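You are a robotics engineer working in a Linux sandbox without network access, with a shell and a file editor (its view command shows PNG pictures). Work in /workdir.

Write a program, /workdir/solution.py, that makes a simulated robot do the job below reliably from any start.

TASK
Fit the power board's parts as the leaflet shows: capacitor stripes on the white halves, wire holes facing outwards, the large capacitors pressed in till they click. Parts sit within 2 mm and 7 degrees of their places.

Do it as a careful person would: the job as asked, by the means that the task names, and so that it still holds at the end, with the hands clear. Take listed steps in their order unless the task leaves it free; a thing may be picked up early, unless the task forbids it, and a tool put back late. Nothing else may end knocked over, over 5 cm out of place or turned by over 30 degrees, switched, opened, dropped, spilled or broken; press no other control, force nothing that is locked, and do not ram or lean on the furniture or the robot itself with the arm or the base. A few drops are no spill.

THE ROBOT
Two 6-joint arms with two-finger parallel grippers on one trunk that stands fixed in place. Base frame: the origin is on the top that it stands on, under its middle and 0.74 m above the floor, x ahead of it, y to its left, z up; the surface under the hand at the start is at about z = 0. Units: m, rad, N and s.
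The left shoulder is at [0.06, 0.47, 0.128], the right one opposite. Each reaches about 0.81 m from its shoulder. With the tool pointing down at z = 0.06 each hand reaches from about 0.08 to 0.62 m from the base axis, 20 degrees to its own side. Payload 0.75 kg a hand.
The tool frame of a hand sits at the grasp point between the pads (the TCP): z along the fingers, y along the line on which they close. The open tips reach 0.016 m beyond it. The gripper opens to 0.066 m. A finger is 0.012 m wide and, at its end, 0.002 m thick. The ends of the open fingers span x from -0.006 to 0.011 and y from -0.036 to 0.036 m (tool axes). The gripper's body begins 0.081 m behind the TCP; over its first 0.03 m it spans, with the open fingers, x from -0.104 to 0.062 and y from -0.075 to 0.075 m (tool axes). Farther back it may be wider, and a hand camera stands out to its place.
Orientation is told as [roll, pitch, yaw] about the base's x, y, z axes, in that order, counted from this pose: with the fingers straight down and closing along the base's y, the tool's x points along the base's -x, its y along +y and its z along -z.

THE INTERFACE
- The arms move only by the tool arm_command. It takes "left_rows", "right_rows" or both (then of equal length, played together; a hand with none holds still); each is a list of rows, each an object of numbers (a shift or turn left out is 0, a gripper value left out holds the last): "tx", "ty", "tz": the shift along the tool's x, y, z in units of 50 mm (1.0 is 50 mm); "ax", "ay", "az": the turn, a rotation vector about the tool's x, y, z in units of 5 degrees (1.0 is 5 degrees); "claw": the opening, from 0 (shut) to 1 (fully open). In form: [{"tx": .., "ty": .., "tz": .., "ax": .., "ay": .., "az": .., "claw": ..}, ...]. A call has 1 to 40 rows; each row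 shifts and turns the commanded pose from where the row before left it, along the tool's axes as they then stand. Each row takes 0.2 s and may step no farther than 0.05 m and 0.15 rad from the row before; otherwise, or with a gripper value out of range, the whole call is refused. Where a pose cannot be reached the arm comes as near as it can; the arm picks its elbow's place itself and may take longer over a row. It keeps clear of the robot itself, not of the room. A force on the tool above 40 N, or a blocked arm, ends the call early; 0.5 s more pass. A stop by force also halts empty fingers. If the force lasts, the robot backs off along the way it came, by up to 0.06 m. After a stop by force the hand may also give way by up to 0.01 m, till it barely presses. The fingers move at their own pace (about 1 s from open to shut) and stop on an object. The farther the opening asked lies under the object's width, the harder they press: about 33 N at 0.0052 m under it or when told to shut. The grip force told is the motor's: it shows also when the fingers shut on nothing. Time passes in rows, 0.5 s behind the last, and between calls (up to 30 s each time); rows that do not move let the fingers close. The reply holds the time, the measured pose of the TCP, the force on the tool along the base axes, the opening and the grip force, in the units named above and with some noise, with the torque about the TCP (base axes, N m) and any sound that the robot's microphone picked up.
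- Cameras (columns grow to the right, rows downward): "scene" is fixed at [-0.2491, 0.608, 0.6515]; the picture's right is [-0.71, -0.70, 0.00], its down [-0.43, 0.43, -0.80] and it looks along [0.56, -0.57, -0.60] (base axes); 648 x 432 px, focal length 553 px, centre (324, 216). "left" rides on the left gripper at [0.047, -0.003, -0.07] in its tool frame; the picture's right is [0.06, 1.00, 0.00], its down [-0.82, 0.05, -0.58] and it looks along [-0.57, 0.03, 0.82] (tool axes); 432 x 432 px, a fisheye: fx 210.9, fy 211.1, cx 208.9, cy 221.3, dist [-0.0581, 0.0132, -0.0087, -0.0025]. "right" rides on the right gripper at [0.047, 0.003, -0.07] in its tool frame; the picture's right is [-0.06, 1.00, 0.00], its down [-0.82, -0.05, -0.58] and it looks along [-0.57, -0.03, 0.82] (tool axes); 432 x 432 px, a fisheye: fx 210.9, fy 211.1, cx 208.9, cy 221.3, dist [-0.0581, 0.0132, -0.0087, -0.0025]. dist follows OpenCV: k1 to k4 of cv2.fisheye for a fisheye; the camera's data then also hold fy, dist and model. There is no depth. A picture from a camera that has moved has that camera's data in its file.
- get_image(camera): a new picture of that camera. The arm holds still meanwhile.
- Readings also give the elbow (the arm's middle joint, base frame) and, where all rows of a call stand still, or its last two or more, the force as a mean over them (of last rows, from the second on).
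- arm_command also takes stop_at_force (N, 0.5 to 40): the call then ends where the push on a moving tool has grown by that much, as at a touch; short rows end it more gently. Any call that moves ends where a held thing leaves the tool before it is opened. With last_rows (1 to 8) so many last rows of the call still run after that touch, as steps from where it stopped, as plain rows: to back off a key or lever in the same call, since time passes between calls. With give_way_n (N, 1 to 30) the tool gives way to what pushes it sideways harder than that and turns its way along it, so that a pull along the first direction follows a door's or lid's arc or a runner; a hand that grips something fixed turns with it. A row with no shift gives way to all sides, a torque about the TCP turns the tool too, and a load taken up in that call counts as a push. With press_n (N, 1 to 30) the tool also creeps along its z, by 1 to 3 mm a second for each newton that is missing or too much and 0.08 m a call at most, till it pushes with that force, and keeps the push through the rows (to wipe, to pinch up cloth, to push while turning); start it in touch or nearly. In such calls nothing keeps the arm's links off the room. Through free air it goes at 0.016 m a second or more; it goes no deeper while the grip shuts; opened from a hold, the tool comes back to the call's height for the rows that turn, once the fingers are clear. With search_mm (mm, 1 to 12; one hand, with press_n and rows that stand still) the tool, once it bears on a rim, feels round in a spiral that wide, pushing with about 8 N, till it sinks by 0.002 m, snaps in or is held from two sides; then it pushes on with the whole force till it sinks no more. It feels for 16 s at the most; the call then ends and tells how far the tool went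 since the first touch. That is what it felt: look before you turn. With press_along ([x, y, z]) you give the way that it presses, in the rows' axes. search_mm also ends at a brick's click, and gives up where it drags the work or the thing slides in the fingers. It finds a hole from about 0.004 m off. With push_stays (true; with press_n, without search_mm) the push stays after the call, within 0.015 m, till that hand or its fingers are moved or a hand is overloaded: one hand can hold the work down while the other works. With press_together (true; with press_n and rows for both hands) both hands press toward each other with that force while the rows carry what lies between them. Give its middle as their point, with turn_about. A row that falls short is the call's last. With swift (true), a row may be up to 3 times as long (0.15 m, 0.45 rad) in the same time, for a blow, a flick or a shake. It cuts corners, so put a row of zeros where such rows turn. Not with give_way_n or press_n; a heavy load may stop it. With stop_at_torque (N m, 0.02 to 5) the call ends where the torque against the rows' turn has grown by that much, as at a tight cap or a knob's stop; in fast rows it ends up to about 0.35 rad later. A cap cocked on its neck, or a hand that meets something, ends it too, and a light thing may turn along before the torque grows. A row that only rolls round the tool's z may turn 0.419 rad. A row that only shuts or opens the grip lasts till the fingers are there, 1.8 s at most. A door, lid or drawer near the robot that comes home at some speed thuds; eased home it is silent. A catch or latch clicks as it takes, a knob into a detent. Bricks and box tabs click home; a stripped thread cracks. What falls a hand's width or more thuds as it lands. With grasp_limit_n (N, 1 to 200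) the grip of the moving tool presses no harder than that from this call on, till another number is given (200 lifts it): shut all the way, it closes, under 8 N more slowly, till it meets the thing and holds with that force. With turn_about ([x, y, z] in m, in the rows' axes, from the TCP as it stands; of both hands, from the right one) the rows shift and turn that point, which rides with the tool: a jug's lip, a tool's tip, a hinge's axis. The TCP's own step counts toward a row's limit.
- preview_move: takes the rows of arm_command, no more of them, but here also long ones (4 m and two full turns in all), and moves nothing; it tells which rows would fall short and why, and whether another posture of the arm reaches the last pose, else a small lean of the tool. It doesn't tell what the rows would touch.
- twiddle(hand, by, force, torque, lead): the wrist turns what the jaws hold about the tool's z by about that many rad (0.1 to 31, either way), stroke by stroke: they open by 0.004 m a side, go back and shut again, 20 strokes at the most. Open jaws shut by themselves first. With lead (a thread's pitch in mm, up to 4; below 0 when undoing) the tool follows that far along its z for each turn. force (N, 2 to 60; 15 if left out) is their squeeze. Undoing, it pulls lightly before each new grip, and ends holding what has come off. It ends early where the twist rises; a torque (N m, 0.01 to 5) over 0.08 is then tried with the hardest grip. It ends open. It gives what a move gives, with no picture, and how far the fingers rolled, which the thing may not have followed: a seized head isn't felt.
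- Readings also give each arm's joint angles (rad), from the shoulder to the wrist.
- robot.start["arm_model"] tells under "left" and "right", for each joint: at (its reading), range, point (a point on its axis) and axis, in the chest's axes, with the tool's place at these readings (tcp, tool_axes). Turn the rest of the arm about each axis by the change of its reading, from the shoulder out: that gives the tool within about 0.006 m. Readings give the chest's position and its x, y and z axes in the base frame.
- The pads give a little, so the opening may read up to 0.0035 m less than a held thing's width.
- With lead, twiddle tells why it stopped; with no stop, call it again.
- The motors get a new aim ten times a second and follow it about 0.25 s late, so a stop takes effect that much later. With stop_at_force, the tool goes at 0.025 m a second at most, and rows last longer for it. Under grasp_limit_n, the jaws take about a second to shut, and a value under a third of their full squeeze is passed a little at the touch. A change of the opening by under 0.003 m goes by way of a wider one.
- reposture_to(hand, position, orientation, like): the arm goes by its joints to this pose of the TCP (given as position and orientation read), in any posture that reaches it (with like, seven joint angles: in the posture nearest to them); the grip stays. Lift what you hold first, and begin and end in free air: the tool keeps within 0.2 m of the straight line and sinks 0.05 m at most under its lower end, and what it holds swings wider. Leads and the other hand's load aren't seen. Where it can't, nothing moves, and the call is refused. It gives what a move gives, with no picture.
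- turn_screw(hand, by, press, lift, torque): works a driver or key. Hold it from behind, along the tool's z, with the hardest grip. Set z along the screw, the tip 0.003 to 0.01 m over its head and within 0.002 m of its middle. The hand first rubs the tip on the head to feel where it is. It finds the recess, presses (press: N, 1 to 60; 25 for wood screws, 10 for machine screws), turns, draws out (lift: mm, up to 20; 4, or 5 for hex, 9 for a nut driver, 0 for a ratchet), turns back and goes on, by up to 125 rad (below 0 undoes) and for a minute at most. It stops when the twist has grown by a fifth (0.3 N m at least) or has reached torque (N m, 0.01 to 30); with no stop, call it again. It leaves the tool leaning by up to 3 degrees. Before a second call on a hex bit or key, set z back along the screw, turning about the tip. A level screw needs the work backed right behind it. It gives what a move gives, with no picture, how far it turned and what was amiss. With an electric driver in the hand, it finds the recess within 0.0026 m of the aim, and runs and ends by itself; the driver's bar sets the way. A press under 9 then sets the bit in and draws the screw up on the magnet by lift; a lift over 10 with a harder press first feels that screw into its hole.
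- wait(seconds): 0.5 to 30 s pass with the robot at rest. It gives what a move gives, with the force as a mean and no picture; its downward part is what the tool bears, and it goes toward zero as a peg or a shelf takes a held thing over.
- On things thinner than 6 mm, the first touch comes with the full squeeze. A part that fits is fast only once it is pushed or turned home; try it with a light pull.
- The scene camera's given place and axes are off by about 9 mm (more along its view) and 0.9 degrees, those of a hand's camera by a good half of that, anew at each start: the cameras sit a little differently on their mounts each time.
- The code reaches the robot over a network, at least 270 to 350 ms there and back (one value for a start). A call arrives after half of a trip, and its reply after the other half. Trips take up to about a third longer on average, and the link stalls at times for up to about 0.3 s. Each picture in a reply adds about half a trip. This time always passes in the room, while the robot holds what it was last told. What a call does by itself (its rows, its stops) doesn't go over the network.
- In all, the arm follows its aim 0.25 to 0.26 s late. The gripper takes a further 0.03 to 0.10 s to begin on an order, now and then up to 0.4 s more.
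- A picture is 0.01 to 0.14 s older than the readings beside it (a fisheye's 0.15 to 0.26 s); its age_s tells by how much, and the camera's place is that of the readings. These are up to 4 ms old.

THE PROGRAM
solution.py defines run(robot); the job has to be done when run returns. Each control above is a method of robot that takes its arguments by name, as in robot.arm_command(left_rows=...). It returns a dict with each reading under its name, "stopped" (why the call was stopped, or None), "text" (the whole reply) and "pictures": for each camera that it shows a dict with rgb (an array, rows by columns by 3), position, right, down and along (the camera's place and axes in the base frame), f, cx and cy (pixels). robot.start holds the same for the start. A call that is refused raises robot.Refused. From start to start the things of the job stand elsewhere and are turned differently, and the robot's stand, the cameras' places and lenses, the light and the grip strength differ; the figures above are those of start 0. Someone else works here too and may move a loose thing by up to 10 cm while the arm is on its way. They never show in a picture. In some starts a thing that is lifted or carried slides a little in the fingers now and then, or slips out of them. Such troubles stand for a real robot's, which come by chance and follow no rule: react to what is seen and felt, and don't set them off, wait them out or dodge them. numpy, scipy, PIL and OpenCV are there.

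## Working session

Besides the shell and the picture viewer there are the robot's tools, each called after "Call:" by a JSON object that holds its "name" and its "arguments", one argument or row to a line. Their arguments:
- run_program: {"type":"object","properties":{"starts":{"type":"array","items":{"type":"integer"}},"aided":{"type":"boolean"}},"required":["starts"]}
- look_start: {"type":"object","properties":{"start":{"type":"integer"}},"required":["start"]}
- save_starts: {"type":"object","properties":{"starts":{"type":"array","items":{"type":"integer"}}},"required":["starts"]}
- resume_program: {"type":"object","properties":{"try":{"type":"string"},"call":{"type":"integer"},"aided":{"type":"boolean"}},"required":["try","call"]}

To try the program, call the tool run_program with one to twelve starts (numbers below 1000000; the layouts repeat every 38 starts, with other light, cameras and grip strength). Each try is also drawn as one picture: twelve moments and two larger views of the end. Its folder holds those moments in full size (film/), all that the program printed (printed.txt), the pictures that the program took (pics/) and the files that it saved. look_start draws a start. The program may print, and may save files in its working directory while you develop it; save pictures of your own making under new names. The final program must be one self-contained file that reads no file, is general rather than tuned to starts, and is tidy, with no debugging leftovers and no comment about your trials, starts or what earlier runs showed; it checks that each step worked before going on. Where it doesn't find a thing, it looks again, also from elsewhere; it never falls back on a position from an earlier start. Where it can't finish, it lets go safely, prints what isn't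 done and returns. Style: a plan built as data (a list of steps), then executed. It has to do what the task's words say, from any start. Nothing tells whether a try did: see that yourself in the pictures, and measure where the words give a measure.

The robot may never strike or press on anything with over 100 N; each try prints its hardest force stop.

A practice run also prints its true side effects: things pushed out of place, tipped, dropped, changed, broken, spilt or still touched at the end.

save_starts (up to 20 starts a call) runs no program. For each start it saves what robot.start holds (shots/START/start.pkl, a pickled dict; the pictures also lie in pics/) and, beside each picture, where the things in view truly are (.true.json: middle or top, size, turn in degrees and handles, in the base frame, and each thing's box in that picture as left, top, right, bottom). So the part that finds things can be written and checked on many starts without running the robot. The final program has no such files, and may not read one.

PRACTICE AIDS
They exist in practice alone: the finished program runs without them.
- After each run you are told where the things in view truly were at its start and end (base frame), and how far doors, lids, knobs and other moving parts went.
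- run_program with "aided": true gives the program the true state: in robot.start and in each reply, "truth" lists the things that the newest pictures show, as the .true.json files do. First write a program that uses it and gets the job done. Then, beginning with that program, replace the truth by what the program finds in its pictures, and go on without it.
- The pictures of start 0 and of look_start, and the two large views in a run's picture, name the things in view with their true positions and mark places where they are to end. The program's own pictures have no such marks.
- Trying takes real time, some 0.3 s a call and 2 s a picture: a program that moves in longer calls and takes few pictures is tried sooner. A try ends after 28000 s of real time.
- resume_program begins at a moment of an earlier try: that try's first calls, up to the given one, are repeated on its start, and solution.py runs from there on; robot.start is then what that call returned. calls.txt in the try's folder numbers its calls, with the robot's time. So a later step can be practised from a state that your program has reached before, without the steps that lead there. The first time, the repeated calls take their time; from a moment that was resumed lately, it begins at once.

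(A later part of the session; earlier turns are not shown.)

```bash
cd /workdir; cat src/47_fit.py src/50_survey.py
```

```text
# ---------------------------------------------------------------- fitting models to pictures

DIRECTIONS = 8
TELLING = np.array([telling for _, _, telling in COLOURS.values()])


def tints(rgb, grey):
    """Log brightness, log red/green and log blue/green beside the table's grey."""
    red, green, blue = np.moveaxis(np.log((rgb + np.float32(10)) / (grey + 10).astype(np.float32)), -1, 0)
    return np.stack([(red + green + blue) / 3, red - green, blue - green], -1)


def likeness(tint, colour):
    """How well each pixel matches a colour, from 0 to 1."""
    mean, scatter = np.array(COLOURS[colour][:2], np.float32)
    away = (((tint - mean) / scatter) ** 2).sum(-1)
    return 1 / (1 + away * away * away / 20)


def turns(vectors):
    """The rotation matrices of many rotation vectors."""
    angle = np.maximum(np.linalg.norm(vectors, axis=-1), 1e-9)[:, None, None]
    K = np.cross(AXES, vectors[:, None]) / angle
    return AXES + np.sin(angle) * K + (1 - np.cos(angle)) * K @ K


def slopes(image):
    return cv2.Scharr(image, -1, 1, 0) / 32, cv2.Scharr(image, -1, 0, 1) / 32


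def crests(strength, across, level, least, allowed=True):
    """Where a strength peaks across its line: x, y, the normal, and a weight from 0 to 1."""
    least = np.maximum(least * level, 2.2 * np.percentile(strength, 30))
    y, x = np.nonzero((strength > least) & allowed)
    normal = np.c_[np.cos(across[y, x]), np.sin(across[y, x])]
    places, peak = np.c_[x, y], strength[y, x]
    before, after = sample(strength, places - normal), sample(strength, places + normal)
    places = places + normal * ((before - after) / np.minimum(before - 2 * peak + after, -1e-9) / 2)[:, None]
    return np.c_[places, normal, peak ** 2 / (peak ** 2 + (1.5 * least[y, x]) ** 2)][(peak >= before) & (peak > after)]


def edges_and_lines(rgb):
    """A picture's edge points and the points of its thin lines, as crests tells them."""
    level = cv2.GaussianBlur(rgb.mean(-1), (0, 0), 2) + 30
    gx, gy = slopes(cv2.GaussianBlur(rgb, (0, 0), 0.9))
    xx, xy, yy = ((a * b).mean(-1) for a, b in ((gx, gx), (gx, gy), (gy, gy)))
    edges = crests(np.sqrt((xx + yy + np.hypot(xx - yy, 2 * xy)) / 2), np.arctan2(2 * xy, xx - yy) / 2, level, 0.01)
    gx, gy = slopes(cv2.GaussianBlur(rgb.mean(-1), (0, 0), 1.1))
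    (xx, xy), (_, yy) = slopes(gx), slopes(gy)
    bend = (abs(xx + yy) + np.hypot(xx - yy, 2 * xy)) / 2
    across = np.arctan2(2 * xy, xx - yy) / 2 + np.pi / 2 * (xx + yy < 0)
    return edges, crests(bend, across, level, 0.003, np.hypot(gx, gy) < 1.3 * bend)


class Glimpse:
    """The piece of a picture around one place, redrawn without the lens' bend, with its features and colours.

    All is told in one frame: that of the room, or that of a tool. The picture may have slid
    by about `slide`. If it is `swayed`, its camera shares an unknown shift with other glimpses.
    """

    def __init__(self, view, centre, radius, slide, frame=np.eye(4), swayed=False, blockers=Solids()):
        camera = inverse(frame) @ view.pose
        self.eye, self.sway, self.slide = camera[:3, 3], swayed * frame[:3, :3].T, slide
        self.distance = np.linalg.norm(centre - self.eye)
        along = (centre - self.eye) / self.distance
        right = unit(np.cross(camera[:3, 1], along))
        self.axes = np.stack([right, np.cross(along, right), along], 1)
        self.focal = 1.25 * view.focal[0]
        self.half = int(min(self.focal * radius / self.distance, 170))
        grid = np.arange(-self.half, self.half + 1) / self.focal
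        rays = unit(np.stack(np.broadcast_arrays(grid, grid[:, None], 1.0), -1)) @ self.axes.T
        uv = view.pixels(self.eye + rays, camera).astype(np.float32)
        self.rgb = cv2.remap(view.rgb.astype(np.float32), uv, None, cv2.INTER_CUBIC).clip(0, 255)
        tint = tints(cv2.GaussianBlur(self.rgb, (0, 0), 0.8), view.grey)
        self.matches = np.stack([likeness(tint, colour) * (1 + telling) - 1 for colour, (_, _, telling) in COLOURS.items()])
        coarse = rays[::3, ::3]
        blockers = (view.blockers + blockers).at(inverse(frame))
        depth = blockers.in_cone(self.eye, along, 1.5 * self.half / self.focal).first_hit(self.eye, coarse.reshape(-1, 3))
        depth = np.minimum(depth.reshape(coarse.shape[:2]), 9) * view.shows(uv[::3, ::3])
        depth[[0, -1]] = depth[:, [0, -1]] = 0
        self.depth = cv2.erode(depth, np.ones((2, 2)), anchor=(0, 0)) / MM
        edges, lines = edges_and_lines(self.rgb)
        self.features = np.vstack([[[1e4, 1e4, 1, 0, 0]], edges, lines]).astype(np.float32)
        self.nearest = np.stack(self._lookups(edges, 1) + self._lookups(lines, 1 + len(edges)))

    def _lookups(self, features, first):
        """For each direction and pixel, the number of the nearest feature that runs about that way."""
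        size, maps = 2 * self.half + 1, []
        x, y = np.rint(features[:, :2]).clip(0, size - 1).astype(int).T
        for angle in np.arange(DIRECTIONS) * np.pi / DIRECTIONS:
            chosen = np.nonzero(abs(features[:, 2:4] @ [np.cos(angle), np.sin(angle)]) > np.cos(27 * DEG))[0]
            numbers = np.zeros((size, size), np.int32)
            numbers[y[chosen], x[chosen]] = chosen + first
            labels = cv2.distanceTransformWithLabels((numbers == 0).astype(np.uint8), cv2.DIST_L2, 3,
                                                     labelType=cv2.DIST_LABEL_PIXEL)[1]
            maps.append(np.r_[0, numbers[numbers > 0]].astype(np.int32)[labels])
        return maps

    def closeness(self, reach):
        """For each direction and pixel, how near and strong a feature is, from 0 to 1."""
        x, y, _, _, weight = self.features.T
        steps = np.arange(2 * self.half + 1, dtype=np.float32)
        squared = (x[self.nearest] - steps) ** 2 + (y[self.nearest] - steps[:, None]) ** 2
        return weight[self.nearest] / (1 + squared / reach ** 2) ** 2

    def project(self, X):
        """The pixels of points in the view's axes (mm), and whether nothing blocks them."""
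        uv = X[..., :2] * (self.focal / np.maximum(X[..., 2:], 1)) + self.half
        cells = uv.clip(0, 2 * self.half).astype(int) // 3
        return uv, self.depth[cells[..., 1], cells[..., 0]] > np.sqrt((X * X).sum(-1)) - 1.5

    def edge_points(self, model, R, eyes):
        """The edge points in sight, for the model's turns into this view and the eye's places in the model's
        frame: the guess's number, the place, the pixel, the normal, the lookup, the length and the sort."""
        points, directions, lengths, sorts, seen = model.outline(eyes)
        X = (points - eyes[:, None]) @ R.transpose(0, 2, 1)
        uv, free = self.project(X)
        h, n = np.nonzero(seen & free)
        X, T, sorts = X[h, n], (directions.astype(np.float32) @ R.transpose(0, 2, 1))[h, n], sorts[h, n]
        run = T[:, :2] - X[:, :2] / X[:, 2:] * T[:, 2:]
        short = np.hypot(run[:, 0], run[:, 1]) + 1e-6
        normal = np.c_[-run[:, 1], run[:, 0]] / short[:, None]
        sector = np.rint(np.arctan2(normal[:, 1], normal[:, 0]) * DIRECTIONS / np.pi).astype(int) % DIRECTIONS
        return h, X, uv[h, n], normal, sector + DIRECTIONS * (sorts == PIN), lengths[n] * short * self.focal / X[:, 2], sorts

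    def pair(self, uv, normal, lookup):
        """Pairs edge points with features: the miss across the edge, the whole distance, and a weight."""
        x, y = np.rint(uv).astype(int).T
        feature = self.features[self.nearest[lookup, y, x]]
        way = feature[:, :2] - uv
        miss = (way * normal).sum(1)
        distance = np.maximum(abs(miss), np.hypot(way[:, 0], way[:, 1]) - 0.8)
        return miss, distance, feature[:, 4] * (normal * feature[:, 2:4]).sum(1) ** 8

    def surface_points(self, model, R, eyes):
        """The surface points in sight: the guess's number, the pixel, the colour and the area."""
        points, normals, areas, colours = model.faces
        facing = eyes @ normals.T - (points * normals).sum(1)
        h, n = np.nonzero(facing > 0)
        ways = eyes[h] - points[n]
        X = -np.einsum("pij,pj->pi", R[h], ways)
        uv, free = self.project(X)
        free &= ~model.covered(points[n], ways)
        h, n = h[free], n[free]
        return h, uv[free], colours[n], areas[n] * facing[h, n] * self.focal ** 2 / X[free, 2] ** 3


class Fits:
    """Many guesses at one part's pose, which are drawn towards the edges in some glimpses.

    A guess has these unknowns: a turn and a shift, the cameras' common sway, and each picture's slide.
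    """

    AREA_WORTH = 0.12
    PULL = np.array([0.5, 1.0, 1.0, 1.5])
    WORTH = np.array([0.8, 1.0, 1.5, 3.0])
    EXPECTED = np.array([0.25, 0.4, 0.35, 0.15])

    def __init__(self, kind, glimpses, R, centre, doubt, sway=3 * MM):
        """Doubt tells how far the turns about and the shifts along the frame's axes may be off."""
        self.kind, self.glimpses, self.R = kind, glimpses, np.array(R, float).reshape(-1, 3, 3)
        count = len(self.R)
        others = np.r_[[sway] * 3, np.repeat([glimpse.slide for glimpse in glimpses], 2)]
        self.firmness = np.c_[np.broadcast_to(doubt, (count, 6)), np.tile(others, (count, 1))] ** -2.0
        self.centre, self.strayed = np.broadcast_to(centre, (count, 3)).copy(), np.zeros_like(self.firmness)
        self.bonus, self.score, self.share = np.zeros((3, count))

    def keep(self, index):
        for name in ("R", "centre", "firmness", "strayed", "bonus", "score", "share"):
            setattr(self, name, getattr(self, name)[index])
        return self

    def vary(self, changes):
        """Replaces each guess by copies of it that are turned in their own axes."""
        count = len(self.R)
        self.keep(np.repeat(np.arange(count), len(changes)))
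        self.R = self.R @ np.tile(changes, (count, 1, 1))
        return self

    def shake(self, copies, angle, distance):
        """Replaces each guess by itself and by copies that are a little off, as far as the doubts allow."""
        count = len(self.R)
        self.keep(np.repeat(np.arange(count), copies))
        spread = np.minimum(np.repeat([angle, distance], 3), self.firmness[:, :6] ** -0.5)
        steps = np.random.default_rng(0).normal(size=spread.shape) * spread * (np.arange(count * copies) % copies > 0)[:, None]
        self.strayed[:, 9:] *= ~steps.any(1)[:, None]
        return self._move(np.c_[steps, 0 * self.strayed[:, 6:]])

    def _move(self, steps):
        self.R, self.centre, self.strayed = turns(steps[:, :3]) @ self.R, self.centre + steps[:, 3:6], self.strayed + steps
        return self

    def pose(self, i=0):
        return pose(self.R[i], self.centre[i] - self.R[i] @ self.kind.middle)

    def stance(self, number):
        """The guesses as one glimpse sees them: model, turns and the eye's places in the model's frame (mm)."""
        glimpse, slid = self.glimpses[number], self.strayed[:, 9 + 2 * number:11 + 2 * number]
        way = glimpse.eye + self.strayed[:, 6:9] @ glimpse.sway.T - slid @ glimpse.axes[:, :2].T - self.centre
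        eyes = (np.einsum("hij,hi->hj", self.R, way) + self.kind.middle) / MM
        return self.kind.model, (glimpse.axes.T @ self.R).astype(np.float32), eyes.astype(np.float32)

    def scan(self, shifts, count):
        """Moves each guess by the one of these shifts that suits it best, and keeps that many guesses."""
        guesses = len(self.R)
        score = self.bonus[:, None] - ((self.strayed[:, None, 3:6] + shifts) ** 2 * self.firmness[:, None, 3:6]).sum(-1)
        for number, glimpse in enumerate(self.glimpses):
            slid = np.rint(shifts @ glimpse.axes[:, :2] * glimpse.focal / glimpse.distance).astype(int)
            rim = abs(slid).max() + 1
            maps = np.concatenate([glimpse.closeness(4.0 * 0.14 / glimpse.distance), glimpse.matches])
            maps = np.pad(maps, ((0, 0), (rim, rim), (rim, rim)))
            steps = np.array([1, maps.shape[2]])
            h, _, uv, _, lookup, length, sort = glimpse.edge_points(*self.stance(number))
            g, spots, colour, area = glimpse.surface_points(*self.stance(number))
            score -= np.bincount(h, length * (self.WORTH * self.EXPECTED)[sort], guesses)[:, None]
            places = (np.rint(np.vstack([uv, spots])).astype(int) + rim) @ steps + np.r_[lookup, colour + 2 * DIRECTIONS] * maps[0].size
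            worth = np.r_[length * self.WORTH[sort], area * self.AREA_WORTH].astype(np.float32)
            table = csr_array((worth, (np.r_[h, g], places)), (guesses, maps.size))
            score += np.stack([table @ np.roll(maps.ravel(), -step) for step in slid @ steps], 1)
        steps = np.zeros_like(self.strayed)
        steps[:, 3:6] = shifts[score.argmax(1)]
        return self._move(steps).keep(np.argsort(-score.max(1))[:count])

    def draw(self, *reaches):
        """One step for each reach: the distance in pixels up to which a feature pulls."""
        count, size = self.strayed.shape
        damping = np.diag(np.r_[[0.25] * 3, [0.006] * (size - 3)] ** -2.0)
        for reach in reaches:
            A, b = self.firmness[:, :, None] * np.eye(size), -self.firmness * self.strayed
            for number, glimpse in enumerate(self.glimpses):
                model, R, eyes = self.stance(number)
                h, X, uv, normal, lookup, length, sort = glimpse.edge_points(model, R, eyes)
                miss, distance, weight = glimpse.pair(uv, normal, lookup)
                slope = np.c_[normal, -(normal * X[:, :2]).sum(1) / X[:, 2]] * (glimpse.focal / X[:, 2:] / MM)
                lever = X * MM - np.einsum("hij,hj->hi", R, self.kind.middle - eyes * MM)[h]
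                push, twist = slope @ glimpse.axes.T, np.cross(lever, slope) @ glimpse.axes.T
                weight = weight * length * self.PULL[sort] / (1 + (distance / reach) ** 2) ** 2
                rows = np.zeros((count, np.bincount(h, minlength=1).max() + 1, 12))
                rows[h, np.arange(len(h)) - np.searchsorted(h, h)] = (
                    np.c_[twist, push, -push @ glimpse.sway, slope[:, :2], miss] * (np.sqrt(weight / 6) / max(reach / 2, 0.6))[:, None])
                product, used = rows.transpose(0, 2, 1) @ rows, np.r_[:9, 9 + 2 * number:11 + 2 * number]
                A[:, used[:, None], used] += product[:, :11, :11]
                b[:, used] += product[:, :11, 11]
            self._move(np.linalg.solve(A + damping, b[..., None])[..., 0])
        return self

    def rank(self, reach, count):
        """Scores the guesses and keeps that many of the best, leaving out those that are alike."""
        score, most = self.bonus - (self.firmness * self.strayed ** 2).sum(1), 1e-6
        for number, glimpse in enumerate(self.glimpses):
            h, _, uv, normal, lookup, length, sort = glimpse.edge_points(*self.stance(number))
            _, distance, weight = glimpse.pair(uv, normal, lookup)
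            found, length = weight * np.exp(-(distance / reach) ** 2), length * self.WORTH[sort]
            score = score + np.bincount(h, length * (found - self.EXPECTED[sort]), len(score))
            most = most + np.bincount(h, length * (1 - self.EXPECTED[sort]), len(score))
            h, uv, colour, area = glimpse.surface_points(*self.stance(number))
            x, y = np.rint(uv).astype(int).T
            score = score + self.AREA_WORTH * np.bincount(h, area * glimpse.matches[colour, y, x], len(score))
            most = most + self.AREA_WORTH * np.bincount(h, area * TELLING[colour], len(score))
        self.score, self.share, kept = score, score / most, []
        for i in np.argsort(-score):
            turned, away = np.einsum("hij,ij->h", self.R[kept], self.R[i]), abs(self.centre[kept] - self.centre[i])
            if not ((turned > 2.98) & (away.max(1, initial=0) < 0.002)).any():
                kept.append(i)
            if len(kept) == count:
                break
        return self.keep(kept)


# ---------------------------------------------------------------- finding things on the table

BLOCK_TOP = 0.012
HALF_TURNS = np.array([AXES, rz(np.pi), rx(np.pi), ry(np.pi)])
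SPINS = np.array([flip @ spin for flip in HALF_TURNS[::2] for spin in ROUND])
FLAT = np.array([spin @ R for R in (AXES, rx(np.pi), *(r(a * DEG) for r in (rx, ry) for a in (90, -90))) for spin in ROUND])
ASLANT = np.array([heading @ ry(tilt * DEG) @ spin
                   for spin in ROUND[:12:2] for tilt in (20, 45, 70, 90) for heading in ROUND[::2]])
HOLDER = (box((-120, 120), (-72, 72), (-22, 0.5)) + box((-120, -98), (-72, 72), (0, 6)) + box((98, 120), (-72, 72), (0, 6)))
STAND = prism(rectangle((0, 195), (-211, 211), 0), rectangle((128, 195), (-211, 211), 267))

# The colours by which the parts stand out from the table.
SIGNS = {
    ("yellow",): ["film capacitor"],
    ("sky",): ["screw terminal"],
    ("blue",): ["transformer"],
    ("purple",): ["small capacitor"],
    ("bright",): ["power relay"],
    ("black", "copper"): ["buzzer", "choke", "heat sink", "large capacitor"],
}


def alike(name):
    """The kinds that have the same colour as this one."""
    return next(names for names in SIGNS.values() if name in names)


def disc(radius, step, axes=(0, 1)):
    """Shifts that fill a disc in the plane of two axes."""
    steps = np.arange(-round(radius / step), round(radius / step) + 1) * step
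    return np.array([(a, b) for a in steps for b in steps if np.hypot(a, b) < radius + step / 2]) @ AXES[list(axes)]


def fit_resting(kind, glimpses, centre, floors):
    """The likeliest pose of a part that lies, stands or leans near a point."""
    R = FLAT[np.r_[0, 24, 96:120]] if kind.round else FLAT
    upright = R[R[:, 2, 2] > 0.9]
    sunk = [floor for floor in floors if floor > 0]
    heights = [floor + kind.lowest(R) for floor in floors] + [np.full(len(upright), floor + kind.middle[2]) for floor in sunk]
    R, heights = np.vstack([R] * len(floors) + [upright] * len(sunk)), np.concatenate(heights)
    flat = Fits(kind, glimpses, R, centre * [1, 1, 0] + heights[:, None] * UP, [0.02, 0.02, 0.5, 0.01, 0.01, 0.0007])
    flat.bonus = -40.0 * (R[:, 2, 2] < -0.9)
    flat.scan(disc(0.012, 0.002), 30).draw(3, 2).scan(disc(0.0045, 0.0015), 20).draw(2, 1.5).rank(1.5, 6)
    if kind.round:
        flat.vary(ROUND).draw(3, 2).rank(1.5, 10)
    flat.shake(4, 0.08, 0.0015).draw(2, 1.5, 1.2, 1).rank(1, 8)
    if flat.share[0] < -0.1:
        return flat
    R = ASLANT[:36] if kind.round else ASLANT
    aslant = Fits(kind, glimpses, R, centre * [1, 1, 0] + (min(floors) + kind.lowest(R))[:, None] * UP, [0.5] * 3 + [0.01, 0.01, 0.004])
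    aslant.scan(disc(0.012, 0.002), 30).draw(5, 3, 2).scan(disc(0.0045, 0.0015), 20).draw(3, 2).rank(1.8, 3)
    aslant.vary(SPINS if kind.round else CUBE)
    aslant.bonus = -40.0 * (aslant.R[:, 2, 2] < -0.3)
    aslant.draw(3, 2).rank(1.5, 6).shake(5, 0.08, 0.002).draw(2.5, 1.5, 1.2, 1).rank(1, 8)
    return aslant if aslant.score[0] > 1.12 * abs(flat.score[0]) + 5 else flat


def fit_held(kind, glimpses, guess):
    """The likeliest pose of a part between the pads, in the tool's frame. It may have slid, or be the other way round."""
    swings = np.array([ry(angle * DEG) @ guess[:3, :3] for angle in (0, -12, 12, -25, 25, -45, 45, 90)])
    fits = Fits(kind, glimpses, swings, moved(guess, kind.middle) * [1, 0, 1], [0.1, 0.2, 0.1, 0.005, 0.0007, 0.005])
    fits.vary(HALF_TURNS[::2] if kind.round else HALF_TURNS).shake(2, 0, 0)
    fits.strayed[:, 6:9] = np.random.default_rng(0).normal(size=(len(fits.R), 3)) * 0.002
    fits.scan(disc(0.008, 0.002, (0, 2)), 24).draw(6, 4, 3, 2).rank(1.8, 3)
    fits.vary(SPINS if kind.round else HALF_TURNS).draw(3, 2).rank(1.5, 4)
    return fits.shake(4, 0.06, 0.001).draw(2, 1.5, 1.2, 1, 0.8).rank(1, 4)


class Mosaic:
    """The table from above, put together from pictures on a level plane."""

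    STEP = 0.0025
    XS, YS = np.arange(-0.08, 0.7, STEP), np.arange(-0.68, 0.58, STEP)

    def __init__(self, views, height):
        self.points = np.stack(np.broadcast_arrays(self.XS[:, None], self.YS, height), -1)
        colours, weights = np.zeros(self.points.shape), np.zeros(self.points.shape[:2])
        for view in views:
            near = np.linalg.norm(self.points - view.pose[:3, 3], axis=-1) < 0.42
            points = self.points[near]
            weight = view.worth(points)
            colours[near] += weight[:, None] * sample(view.rgb.astype(np.float32), view.pixels(points)) / view.grey
            weights[near] += weight
        self.seen = weights > 0.1
        colours = np.where(self.seen[..., None], colours / np.maximum(weights, 0.1)[..., None], 1)
        self.tint = tints(140 * colours, np.full(3, 140.0)).astype(np.float32)

    def blocks(self, colour):
        """The pose and half sizes (mm) of each big rectangle of a colour."""
        mask = cv2.morphologyEx((likeness(self.tint, colour) > 0.5).astype(np.uint8), cv2.MORPH_OPEN, np.ones((5, 5)))
        mask = cv2.morphologyEx(mask, cv2.MORPH_CLOSE, np.ones((3, 3)))
        for outline in cv2.findContours(mask, cv2.RETR_EXTERNAL, cv2.CHAIN_APPROX_SIMPLE)[0]:
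            if cv2.contourArea(outline) * self.STEP ** 2 > 0.006:
                (x, y), sizes, angle = cv2.minAreaRect(np.ascontiguousarray(outline[..., ::-1]))
                middle = (self.XS[0] + x * self.STEP, self.YS[0] + y * self.STEP, 0)
                yield pose(rz(angle * DEG), middle), np.array(sizes) * self.STEP / MM / 2 + 1

    def stands(self):
        """The poses of the leaflets' stands, found by the edges of their pale feet."""
        light = cv2.GaussianBlur(self.tint[..., 0], (0, 0), 1)
        pale = cv2.dilate(light * (abs(self.tint[..., 1]) < 0.12), np.ones((7, 7))) > 0.12
        dy, dx = (np.clip(g, -0.05, 0.05) * cv2.erode(self.seen.astype(np.float32), np.ones((5, 5))) * pale for g in slopes(light))
        yaws, scores = np.arange(-6, 6.1, 0.5) * DEG, []
        for yaw in yaws:
            front, sides = np.zeros((2, 181, 181), np.float32)
            corners = np.array([(0.12, -0.21, 0), (0, -0.21, 0), (0, 0.21, 0), (0.12, 0.21, 0)]) @ rz(yaw).T
            ends = np.rint(corners[:, 1::-1] / self.STEP + 90).astype(int).tolist()
            for kernel, i, value in ((sides, 0, 1), (front, 1, 1), (sides, 2, -1)):
                cv2.line(kernel, ends[i], ends[i + 1], value)
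            scores.append(sum(cv2.filter2D(g, -1, k, borderType=cv2.BORDER_CONSTANT) for g, k in ((dx, front), (dy, sides))))
        scores = np.array(scores) * ((self.XS > 0.42) & (self.XS < 0.62))[:, None]
        while scores.max() > 2:
            k, i, j = np.unravel_index(scores.argmax(), scores.shape)
            yield pose(rz(yaws[k]), (self.XS[i], self.YS[j], 0))
            scores[..., abs(self.YS - self.YS[j]) < 0.48] = 0

    def sign(self, colours):
        """How much each place looks like one of these colours. All that isn't pink amid pink counts as black."""
        signs = [likeness(self.tint, colour) for colour in colours]
        if "black" in colours:
            pink = cv2.GaussianBlur(likeness(self.tint, "pink"), (0, 0), 0.7)
            signs.append(cv2.morphologyEx(pink, cv2.MORPH_BLACKHAT, np.ones((15, 15))))
        return cv2.morphologyEx(np.max(signs, 0), cv2.MORPH_TOPHAT, np.ones((27, 27)))


def find_fixtures(views):
    """The parts' blocks, and the solid things on which no part of this job lies."""
    mosaic = Mosaic(views, BLOCK_TOP)
    blocks = together(box((-a, a), (-b, b), (0, 12)).at(M) for M, (a, b) in mosaic.blocks("pink"))
    foreign = together(STAND.at(M) for M in Mosaic(views, 0.003).stands())
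    for M, (a, b) in mosaic.blocks("steel blue"):
        foreign += (box((-a, a), (-b, b), (0, 12)) + box((12 - a, a - 12), (12 - b, b - 12), (0, 42))).at(M)
    return blocks, foreign


def best_views(views, point, count):
    """Good pictures of a point that look from different sides."""
    worth = np.array([view.worth(point[None])[0] for view in views])
    sights = unit(np.array([point - view.pose[:3, 3] for view in views]))
    chosen = []
    while len(chosen) < count and worth.max() > 0.5:
        chosen.append(views[worth.argmax()])
        worth = worth * np.minimum(np.arccos(np.minimum(sights @ sights[worth.argmax()], 1)) / 0.5, 1) ** 2
    return chosen


def identify(views, point, names, floors, blockers=Solids()):
    """The part near a point: the likeliest of these kinds, with the odds of each."""
    glimpses = [Glimpse(view, point, 0.046, MM, blockers=blockers) for view in views]
    options = [fit_resting(KINDS[name], glimpses, point, floors) for name in names]
    best = max(options, key=lambda fits: fits.score[0] * abs(fits.share[0]))
    part = Part(best.kind, best.pose())
    part.odds = {fits.kind.name: fits.share[0] * (1 if fits is best else 0.7) for fits in options}
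    return part


def find_parts(views, names, floors_at):
    """All that may be a part of these kinds. floors_at tells the heights on which one may lie at a point."""
    mosaics, options, found = [Mosaic(views, height) for height in (0.013, 0.027)], [], []
    for colours, kinds in SIGNS.items():
        sign = cv2.GaussianBlur(np.max([mosaic.sign(colours) for mosaic in mosaics], 0), (0, 0), 2)
        peaks = (sign == cv2.dilate(sign, np.ones((11, 11)))) & (sign > 0.4)
        kinds = [name for name in kinds if name in names]
        for point in filter(floors_at, mosaics[0].points[peaks]):
            chosen = best_views(views, point, 3)
            if kinds and chosen:
                options.append(identify(chosen, point, kinds, floors_at(point)))
    for part in sorted(options, key=lambda part: -part.certainty * np.sqrt(part.kind.radius)):
        if part.certainty > 0.05 and floors_at(part.centre) and part.solids().gap(together(p.solids() for p in found)) > -0.004:
            found.append(part)
    return found
```

```bash
cd /workdir; cat src/60_cell.py src/62_bench.py src/65_grasps.py
```

```text
# ---------------------------------------------------------------- the two arms in the room

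class Trouble(Exception):
    """A step did not work out."""


def leaning(tilt, azimuth):
    """The turn that tips the upright by tilt towards an azimuth."""
    return rz(azimuth) @ ry(tilt) @ rz(-azimuth)


def effort(a, b):
    """How long the way between two postures is, roughly in seconds."""
    return np.linalg.norm((b - a) * [2, 2, 1.5, 0.8, 1, 0.8])


SIGHT = ry(-10 * DEG) @ UP
LOOKS = [(tilt, leaning(tilt * DEG, azimuth * DEG) @ pointing(yaw * DEG))
         for tilt in (0, 15, 30, 45) for azimuth in range(0, 360 if tilt else 1, 45) for yaw in range(0, 360, 45)]
UNSEEN = (prism(rectangle((430, 800), (-800, 300), 0), rectangle((625, 800), (-800, 300), 270))
          + box((-100, 900), (-500, 600), (0, 55)))


class Cell:
    """Both arms, and what is known of the things around them."""

    def __init__(self, robot):
        self.robot = robot
        self.arms = [Arm(side, robot) for side in SIDE]
        self.fixtures, self.screens = UNSEEN, Solids()
        self.parts = []

    def other(self, arm):
        return self.arms[1 - self.arms.index(arm)]

    def solids(self, holder=None, without=None):
        """The parts that an arm holds, or else those that no arm holds."""
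        return together(part.solids() for part in self.parts if part.holder is holder and part is not without)

    def scenery(self, without=None):
        return TABLE + POST + self.fixtures + self.solids(None, without)

    def carried(self, arm, opening=0.0):
        return hand(max(opening, arm.opening)) + self.solids(arm)

    def body(self, arm):
        return together(arm.bodies(arm.at, self.carried(arm))) + arm.base

    def look(self, arm):
        """A picture from an arm's camera, with the robot and the fixtures known to block its sight."""
        view, other = arm.look(), self.other(arm)
        view.block((fingers(arm.opening) + PALM[[0, 2, 3]]).at(arm.here()) + arm.bodies(arm.at, Solids())[1])
        view.block(together(other.bodies(other.at, hand(other.opening))) + arm.base + other.base + POST + self.screens)
        return view

    def travel(self, arm, goal, opening=None, rest=0):
        """Takes an arm to a posture by a clear way. The other one makes room if it has to."""
        other, carried = self.other(arm), self.carried(arm, opening or 0.0)
        way = None
        if clearance(arm, goal, carried, self.body(other)) > 0.002:
            way = find_way(arm, goal, carried, self.scenery() + self.body(other))
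        if way is None and not self.solids(other).corners.size and effort(other.at, self.parking(other)) > 0.2 and effort(goal, self.parking(arm)) > 0.2:
            self.park(other)
            way = find_way(arm, goal, carried, self.scenery() + self.body(other))
        if way is None:
            raise Trouble(f"no clear way for the {arm.side} arm")
        stopped = arm.follow(way, opening, rest)["stopped"]
        if stopped:
            raise Trouble(f"the {arm.side} arm was stopped on its way: {stopped}")

    @staticmethod
    def parking(arm):
        return arm.joints(pose(pointing(), (0.27, 0.37 * SIDE[arm.side], 0.2)))

    def park(self, arm):
        if effort(arm.at, self.parking(arm)) > 0.2:
            self.travel(arm, self.parking(arm))

    def viewpoints(self, arm, target, distance, shun=()):
        """Free postures that show a point to an arm's camera from above, but unlike the shunned views."""
        options, before = [], [unit(target - view.pose[:3, 3]) for view in shun]
        for tilt, R in LOOKS:
            sight = R @ SIGHT
            q = arm.reach(pose(R, target - sight * distance - R @ arm.mount[:3, 3]))
            if q is not None:
                alike = sum(max(0.0, 45 - np.arccos(min(sight @ d, 1.0)) / DEG) for d in before)
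                options.append((effort(arm.at, q) + 3 * np.arccos(-sight[2]) ** 2 + 0.02 * tilt + 0.15 * alike, q))
        scenery, carried = self.scenery(), self.carried(arm, FULL_OPENING)
        for _, q in sorted(options, key=lambda option: option[0]):
            if clearance(arm, q, carried, scenery) > 0.012:
                yield q

    def look_at(self, arm, target, distance, shun=()):
        """A picture of a point from about that far, taken with the fingers wide open, or None."""
        for farther in (1, 1.3):
            for q in self.viewpoints(arm, np.array(target), distance * farther, shun):
                self.travel(arm, q, FULL_OPENING, rest=2)
                return self.look(arm)
        return None

    def nearest_arm(self, point):
        return min(self.arms, key=lambda arm: np.linalg.norm(arm.shoulder - point))


# ---------------------------------------------------------------- looking round

# Yaw, pitch and roll (degrees), distance and aim beside the board's middle (m), for the right arm.
CALIBRATION_POSES = [(150, 20, 0, 0.09, 0, -0.04), (110, -10, 15, 0.11, 0, 0.02), (70, 25, -20, 0.1, -0.02, -0.04),
                     (30, -15, 20, 0.09, 0.02, 0), (0, 10, 0, 0.13, 0, -0.03), (20, 30, 10, 0.08, 0, -0.05),
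                     (-80, 0, 35, 0.1, 0, -0.03)]
# Points that spread over each arm's half of the table, for the left arm.
SURVEY_POINTS = [(0.34, 0.08), (0.48, 0.08), (0.48, 0.24), (0.48, 0.4), (0.34, 0.42), (0.34, 0.24),
                 (0.2, 0.36), (0.2, 0.22), (0.06, 0.24), (0.12, 0.08)]
WORK_AREA = box((-50, 680), (-440, 565), (-10, 100))
SURE = 0.25


def speck(point):
    return box((0, 1), (0, 1), (7, 8)).at(shift(*point[:2]))


class Bench(Cell):
    """Finds the board, the fixtures and the parts."""

    def __init__(self, robot):
        super().__init__(robot)
        self.calibration, self.blocks, self.foreign = None, Solids(), Solids()

    @property
    def board(self):
        return self.calibration.board

    def board_aims(self):
        """Points at which to look for the board, the likeliest first."""
        if self.calibration:
            return [self.board[:3, 3]] * 4
        guesses = board_guesses(View(self.robot.get_image(camera="scene")["pictures"]["scene"]))
        return [M[:3, 3] for M in guesses[:1]] + [(x, y, BOARD_TOP) for x in (0.25, 0.36) for y in (0, 0.12, -0.12)]

    def sight_board(self, arm):
        """Takes pictures till one shows the board's holes."""
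        aims, shun = self.board_aims(), []
        for _ in range(10):
            view = self.look_at(arm, aims[0], 0.19, shun) if aims else None
            guesses = board_guesses(view) if view else []
            for guess in guesses:
                calibration = self.calibration or Calibration(self.arms, guess)
                if calibration.add(view, 0.06 if self.calibration else 0.02):
                    self.calibration = calibration
                    return
            aims, shun = [M[:3, 3] for M in guesses[:1]] + aims[1:], shun[-1:] + [view] * bool(view)
        raise Trouble(f"the {arm.side} camera did not find the board")

    def calibration_postures(self, arm):
        """Postures that show the board from many sides. The tool leans where the board is far."""
        for yaw, pitch, roll, distance, dx, dy in CALIBRATION_POSES:
            for lean in (0, 8, 16, 24):
                R = rx(arm.sign * lean * DEG) @ pointing(arm.sign * yaw * DEG, pitch * DEG, arm.sign * roll * DEG)
                point = self.board[:3, 3] + (dx, arm.sign * dy, 0) - R @ ry(-27 * DEG) @ UP * distance
                q = arm.reach(pose(R, np.maximum(point, (-1, -1, 0.085))))
                if q is not None and clearance(arm, q, self.carried(arm), self.scenery()) > -0.006:
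                    yield q
                    break

    def calibrate(self):
        """Learns the board's pose and the arms' errors from views of the board."""
        for arm in self.arms:
            self.park(arm)
        for arm in self.arms:
            self.sight_board(arm)
            count = 1
            for q in self.calibration_postures(arm):
                self.travel(arm, q, rest=3)
                count += self.calibration.add(arm.look(), 0.03 if count < 2 else 0.014)
            self.park(arm)
            if count < 3:
                raise Trouble(f"the {arm.side} camera saw too little of the board")

    def floors_at(self, point):
        """The heights on which a part may lie at a point: none where it can't be one of this job's."""
        here = speck(point)
        mounts = column(62, (0, 90)) + together(
            (column(122, (-128, 0)) + box((-250, 0), (-118, 118), (-128, 0))).at(shift(*arm.shoulder)) for arm in self.arms)
        if WORK_AREA.gap(here) > 0 or (self.foreign + mounts).gap(here) < -0.002:
            return []
        rooms = {BLOCK_TOP: self.blocks.gap(here), BOARD_TOP: HOLDER.at(self.board).gap(here)}
        beneath = [height for height, room in rooms.items() if room < 0.012]
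        reach = abs(moved(inverse(self.board), point)[:2]) - (0.1, 0.05)
        return beneath if reach.max() < 0 else [0.0] + beneath

    def pictures_of(self, points, distance):
        views = [self.look_at(self.nearest_arm((x, y, 0)), (x, y, 0), distance) for x, y in points]
        return [view for view in views if view]

    def survey(self):
        """Looks over the whole table for the fixtures and the loose parts."""
        views = []
        for arm in self.arms:
            views += self.pictures_of([(x, y * SIDE[arm.side]) for x, y in SURVEY_POINTS], 0.24)
            self.park(arm)
        if not self.blocks.corners.size:
            self.blocks, self.foreign = find_fixtures(views)
            self.fixtures = self.screens = HOLDER.at(self.board) + self.blocks + self.foreign
            for view in views:
                view.block(self.screens)
        holder = HOLDER.at(self.board)
        self.renew(views, list(KINDS), lambda point: holder.gap(speck(point)) > -0.002)

    def search(self, name, point):
        """Looks round a point for the parts that look like one kind."""
        steps = np.array([(0, 0), (0.08, 0), (0, 0.08), (-0.08, 0), (0, -0.08)])
        views = self.pictures_of(np.clip(point[:2] + steps, (0.05, -0.4), (0.55, 0.5)), 0.2)
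        self.renew(views, alike(name), lambda other: np.linalg.norm((other - point)[:2]) < 0.18)

    def renew(self, views, names, covered):
        """Replaces the loose parts of these kinds in a region by those that the pictures show."""
        self.parts = [part for part in self.parts if not (part.loose and part.kind.name in names and covered(part.centre))]
        known, holder = self.solids(), HOLDER.at(self.board)
        for part in find_parts(views, names, lambda point: covered(point) and known.gap(speck(point)) > 0 and self.floors_at(point)):
            on_board = holder.gap(speck(part.centre)) < -0.002
            if part.solids().gap(known) > -0.004 and (part.certainty > SURE or not on_board):
                self.parts.append(part)

    def examine(self, part):
        """Takes a close look at what may be a part, and notes what is there instead of it."""
        self.parts.remove(part)
        neighbours, point = self.solids(), part.centre
        self.parts.append(part)
        views = []
        for _ in range(2):
            views += filter(None, [self.look_at(self.nearest_arm(point), point, 0.14, views)])
        self.parts.remove(part)
        if views:
            found = identify(views, point, alike(part.kind.name), self.floors_at(point) or [0.0], neighbours)
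            if found.certainty > SURE:
                found.odds = {found.kind.name: found.certainty}
                self.parts.append(found)
                return found
        return None

    def locate(self, name, wanted):
        """A loose part of a kind, of which so many are left: the leftmost. It looks ever wider for one."""
        lost = []
        for widen in (lambda: [self.search(name, point) for point in lost], self.survey, None):
            while hopes := sorted((part for part in self.parts if part.loose and part.odds.get(name, 0) > 0.05),
                                  key=lambda part: -part.odds[name]):
                part = max([part for part in hopes[:wanted] if part.odds[name] > SURE] or hopes[:1], key=lambda part: part.centre[1])
                found = self.examine(part)
                if found and found.kind.name == name:
                    return found
                if not found and part.certainty > SURE:
                    lost.append(part.centre)
            if widen:
                widen()
        raise Trouble(f"no {name} was found")


# ---------------------------------------------------------------- ways to hold a part

STAND_OFF = shift(z=-0.04)
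LIFTED = shift(z=0.04)
PAD_POINTS = np.array([(x, 0, z) for x in (1, 5, 9) for z in (15, 11, 7, 3, -1, -5)]) * MM


@dataclass(eq=False)
class Grasp:
    """The tool's pose in a part's frame, the part's width between the pads, and how poor a hold that is."""
    pose: np.ndarray
    width: float
    cost: float = 0.0
    plain: bool = False

    @cached_property
    def shut(self):
        return hand(self.width).at(self.pose)

    @cached_property
    def ajar(self):
        return hand(self.width + 0.009).at(self.pose)


def make_grasp(kind, spin, lean, flip, height, back):
    """Fingers that close along a spin of the part's x, lean about that line, and stop short of a point of its axis."""
    across, side, _ = rz(spin * DEG).T
    width, depth = kind.size[:2] if kind.round else abs(np.array([across, side])) @ kind.size
    along = -np.cos(lean * DEG) * UP - np.sin(lean * DEG) * side
    R = np.stack([np.cross(flip * across, along), flip * across, along], 1)
    G = pose(R, UP * height - along * back - R @ PAD)
    pad = moved(G, PAD_POINTS)
    touching = (abs(pad @ side) < (0.005 if kind.round else depth / 2)) & (pad[:, 2] > 0) & (pad[:, 2] < kind.shoulder)
    cost = 1 - touching.mean() + back / (0.005 if kind.round else 0.02) + max(height - 0.012, 0) / 0.05
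    return Grasp(G, width, cost, plain=spin % 90 == 0 and lean % 45 == 0)


@lru_cache(maxsize=1)
def grasps_of(kind):
    """Ways to hold a kind of part. Each is a list of grasps that reach less and less far over it."""
    heights = np.linspace(0.005, kind.shoulder - 0.005, 2 + int(kind.shoulder / 0.015))
    return [[make_grasp(kind, spin, lean, flip, height, back * MM) for back in (0, 1.2, 2.4, 3.6)]
            for spin in range(0, 180, 30 if kind.round else 90) for lean in range(-180, 180, 15)
            for flip in (1, -1) for height in heights]


def tilt_of(tool):
    return np.arccos(np.clip(-tool[2, 2], -1, 1))


def crowding(room, enough):
    """The cost of having less than enough room."""
    return 2 * max(0.0, 1 - room / enough) ** 2


def strain(q):
    """The cost of a posture that is near the end of a joint's range."""
    return 0.5 * (np.maximum(0, 1 - np.minimum(q - EASY_LOW, EASY_HIGH - q) / 0.25) ** 2).sum()


@dataclass
class Hold:
    """An arm's grasp in a chain from hand to hand, with the cost so far."""
    cost: float
    arm: Arm
    grasp: Grasp
    before: "Hold" = None
    opening: float = 0.0

    def chain(self):
        return (self.before.chain() if self.before else []) + [self]


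class Route:
    """Finds the holds, from hand to hand, that bring a part from where it is to its place."""

    PASSING = 3.0

    def __init__(self, cell, part, goals, shunned=()):
        self.cell, self.part, self.shunned = cell, part, shunned
        self.fixed = TABLE + POST + cell.fixtures
        self.others = cell.solids(None, part)
        self.spin = np.eye(4)
        if part.kind.round:
            closing = part.pose[1, :3] if part.holder else np.cross(part.pose[2, :3], UP)
            self.spin = pose(rz(np.arctan2(closing[1], closing[0])))
        self.goals = [goal @ self.spin for goal in goals]
        foot = part.centre[2] - part.kind.lowest(part.pose[None, :3, :3])[0]
        self.rest = shift(z=-foot * (abs(foot) < 0.004)) @ part.pose @ self.spin

    def picking(self, arm, grasp):
        """The hold that picks the part up in this way, or None."""
        tool = self.rest @ grasp.pose
        if tilt_of(tool) > 55 * DEG or fingers(grasp.width + 0.007).at(tool).bounds[0][:, 2].min() < 0.0012:
            return None
        postures = [arm.reach(M) for M in (tool, tool @ STAND_OFF, LIFTED @ tool)]
        if any(q is None for q in postures):
            return None
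        cost = grasp.cost + 0.8 * (tilt_of(tool) / (45 * DEG)) ** 2 + strain(postures[0])
        cost += sum(2 for side, M in self.shunned if side == arm.side and apart(M, tool)[1] < 25 * DEG)
        options = []
        for margin, penalty in ((0.006, 0), (0.003, 0.5)):
            opening = grasp.width + 2 * margin
            front = arm.bodies(postures[0], hand(opening))[0]
            firm, loose = front.gap(self.fixed[1:]), front.gap(self.others)
            if firm > 0.0008 and loose > -0.003:
                options.append(Hold(cost + penalty + crowding(firm, 0.003) + crowding(loose, 0.003), arm, grasp, None, opening))
            if min(firm, loose) > 0.003:
                break
        return min(options, key=lambda hold: hold.cost, default=None)

    def placing(self, arm, grasp):
        """The cost of fitting the part with this grasp, and the part's pose for it."""
        options = [(np.inf, None)]
        for goal in self.goals:
            tool = goal @ grasp.pose
            q = arm.reach(tool) if tilt_of(tool) < 50 * DEG else None
            if q is not None and arm.reach(LIFTED @ tool) is not None:
                room = clearance(arm, q, hand(grasp.width + 0.005), self.fixed + self.others)
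                if room > 0.0005:
                    cost = 3.5 * (tilt_of(tool) / (45 * DEG)) ** 2 + crowding(room, 0.004) + strain(q)
                    options.append((cost, goal @ inverse(self.spin)))
        return min(options, key=lambda option: option[0])

    def starts(self):
        """The holds to begin with, the best first."""
        if self.part.holder:
            arm = self.part.holder
            return [Hold(0.0, arm, Grasp(inverse(self.part.pose @ self.spin), arm.opening + MM))]
        holds = [next(filter(None, (self.picking(arm, grasp) for grasp in grasps)), None)
                 for arm in self.cell.arms for grasps in grasps_of(self.part.kind)]
        return sorted(filter(None, holds), key=lambda hold: hold.cost)

    def passed(self, holds, arm, grasp):
        """The hold that takes the part over from the best of these holds, or None."""
        best = None
        for hold in holds:
            cost = hold.cost + self.PASSING + grasp.cost
            if best and cost >= best.cost:
                break
            parallel = hold.grasp.pose[:3, 2] @ grasp.pose[:3, 2]
            if hold.arm is not arm and parallel < 0.3:
                room = hold.grasp.shut.gap(grasp.ajar)
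                room = room if room < 0.001 else min(room, hold.grasp.ajar.gap(grasp.shut))
                cost += crowding(room, 0.006) + parallel ** 2
                if room > 0.001 and (not best or cost < best.cost):
                    best = Hold(cost, arm, grasp, hold, grasp.width + 0.009)
        return best

    def find(self):
        """The cheapest chain of up to three holds, or an empty one."""
        holds, grasps = self.starts(), [grasps[0] for grasps in grasps_of(self.part.kind)]
        cost, best = min(((hold.cost + self.placing(hold.arm, hold.grasp)[0], hold) for hold in holds),
                         key=lambda option: option[0], default=(np.inf, None))
        ends = None
        for passes in (1, 2):
            if not holds or cost < holds[0].cost + self.PASSING + 0.5:
                break
            ends = ends or sorted(((self.placing(arm, grasp)[0] + grasp.cost, arm, grasp)
                                   for arm in self.cell.arms for grasp in grasps), key=lambda end: end[0])
            for rest, arm, grasp in ends:
                last = self.passed([hold for hold in holds if hold.cost + self.PASSING + rest < cost], arm, grasp)
                if last and last.cost - grasp.cost + rest < cost:
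                    cost, best = last.cost - grasp.cost + rest, last
            if passes == 1 and cost > holds[0].cost + 2 * self.PASSING + 1:
                holds = [self.passed(holds[:60], arm, grasp) for arm in self.cell.arms for grasp in grasps if grasp.plain]
                holds = sorted(filter(None, holds), key=lambda hold: hold.cost)
            else:
                break
        self.cost = cost
        return best.chain() if np.isfinite(cost) else []
```

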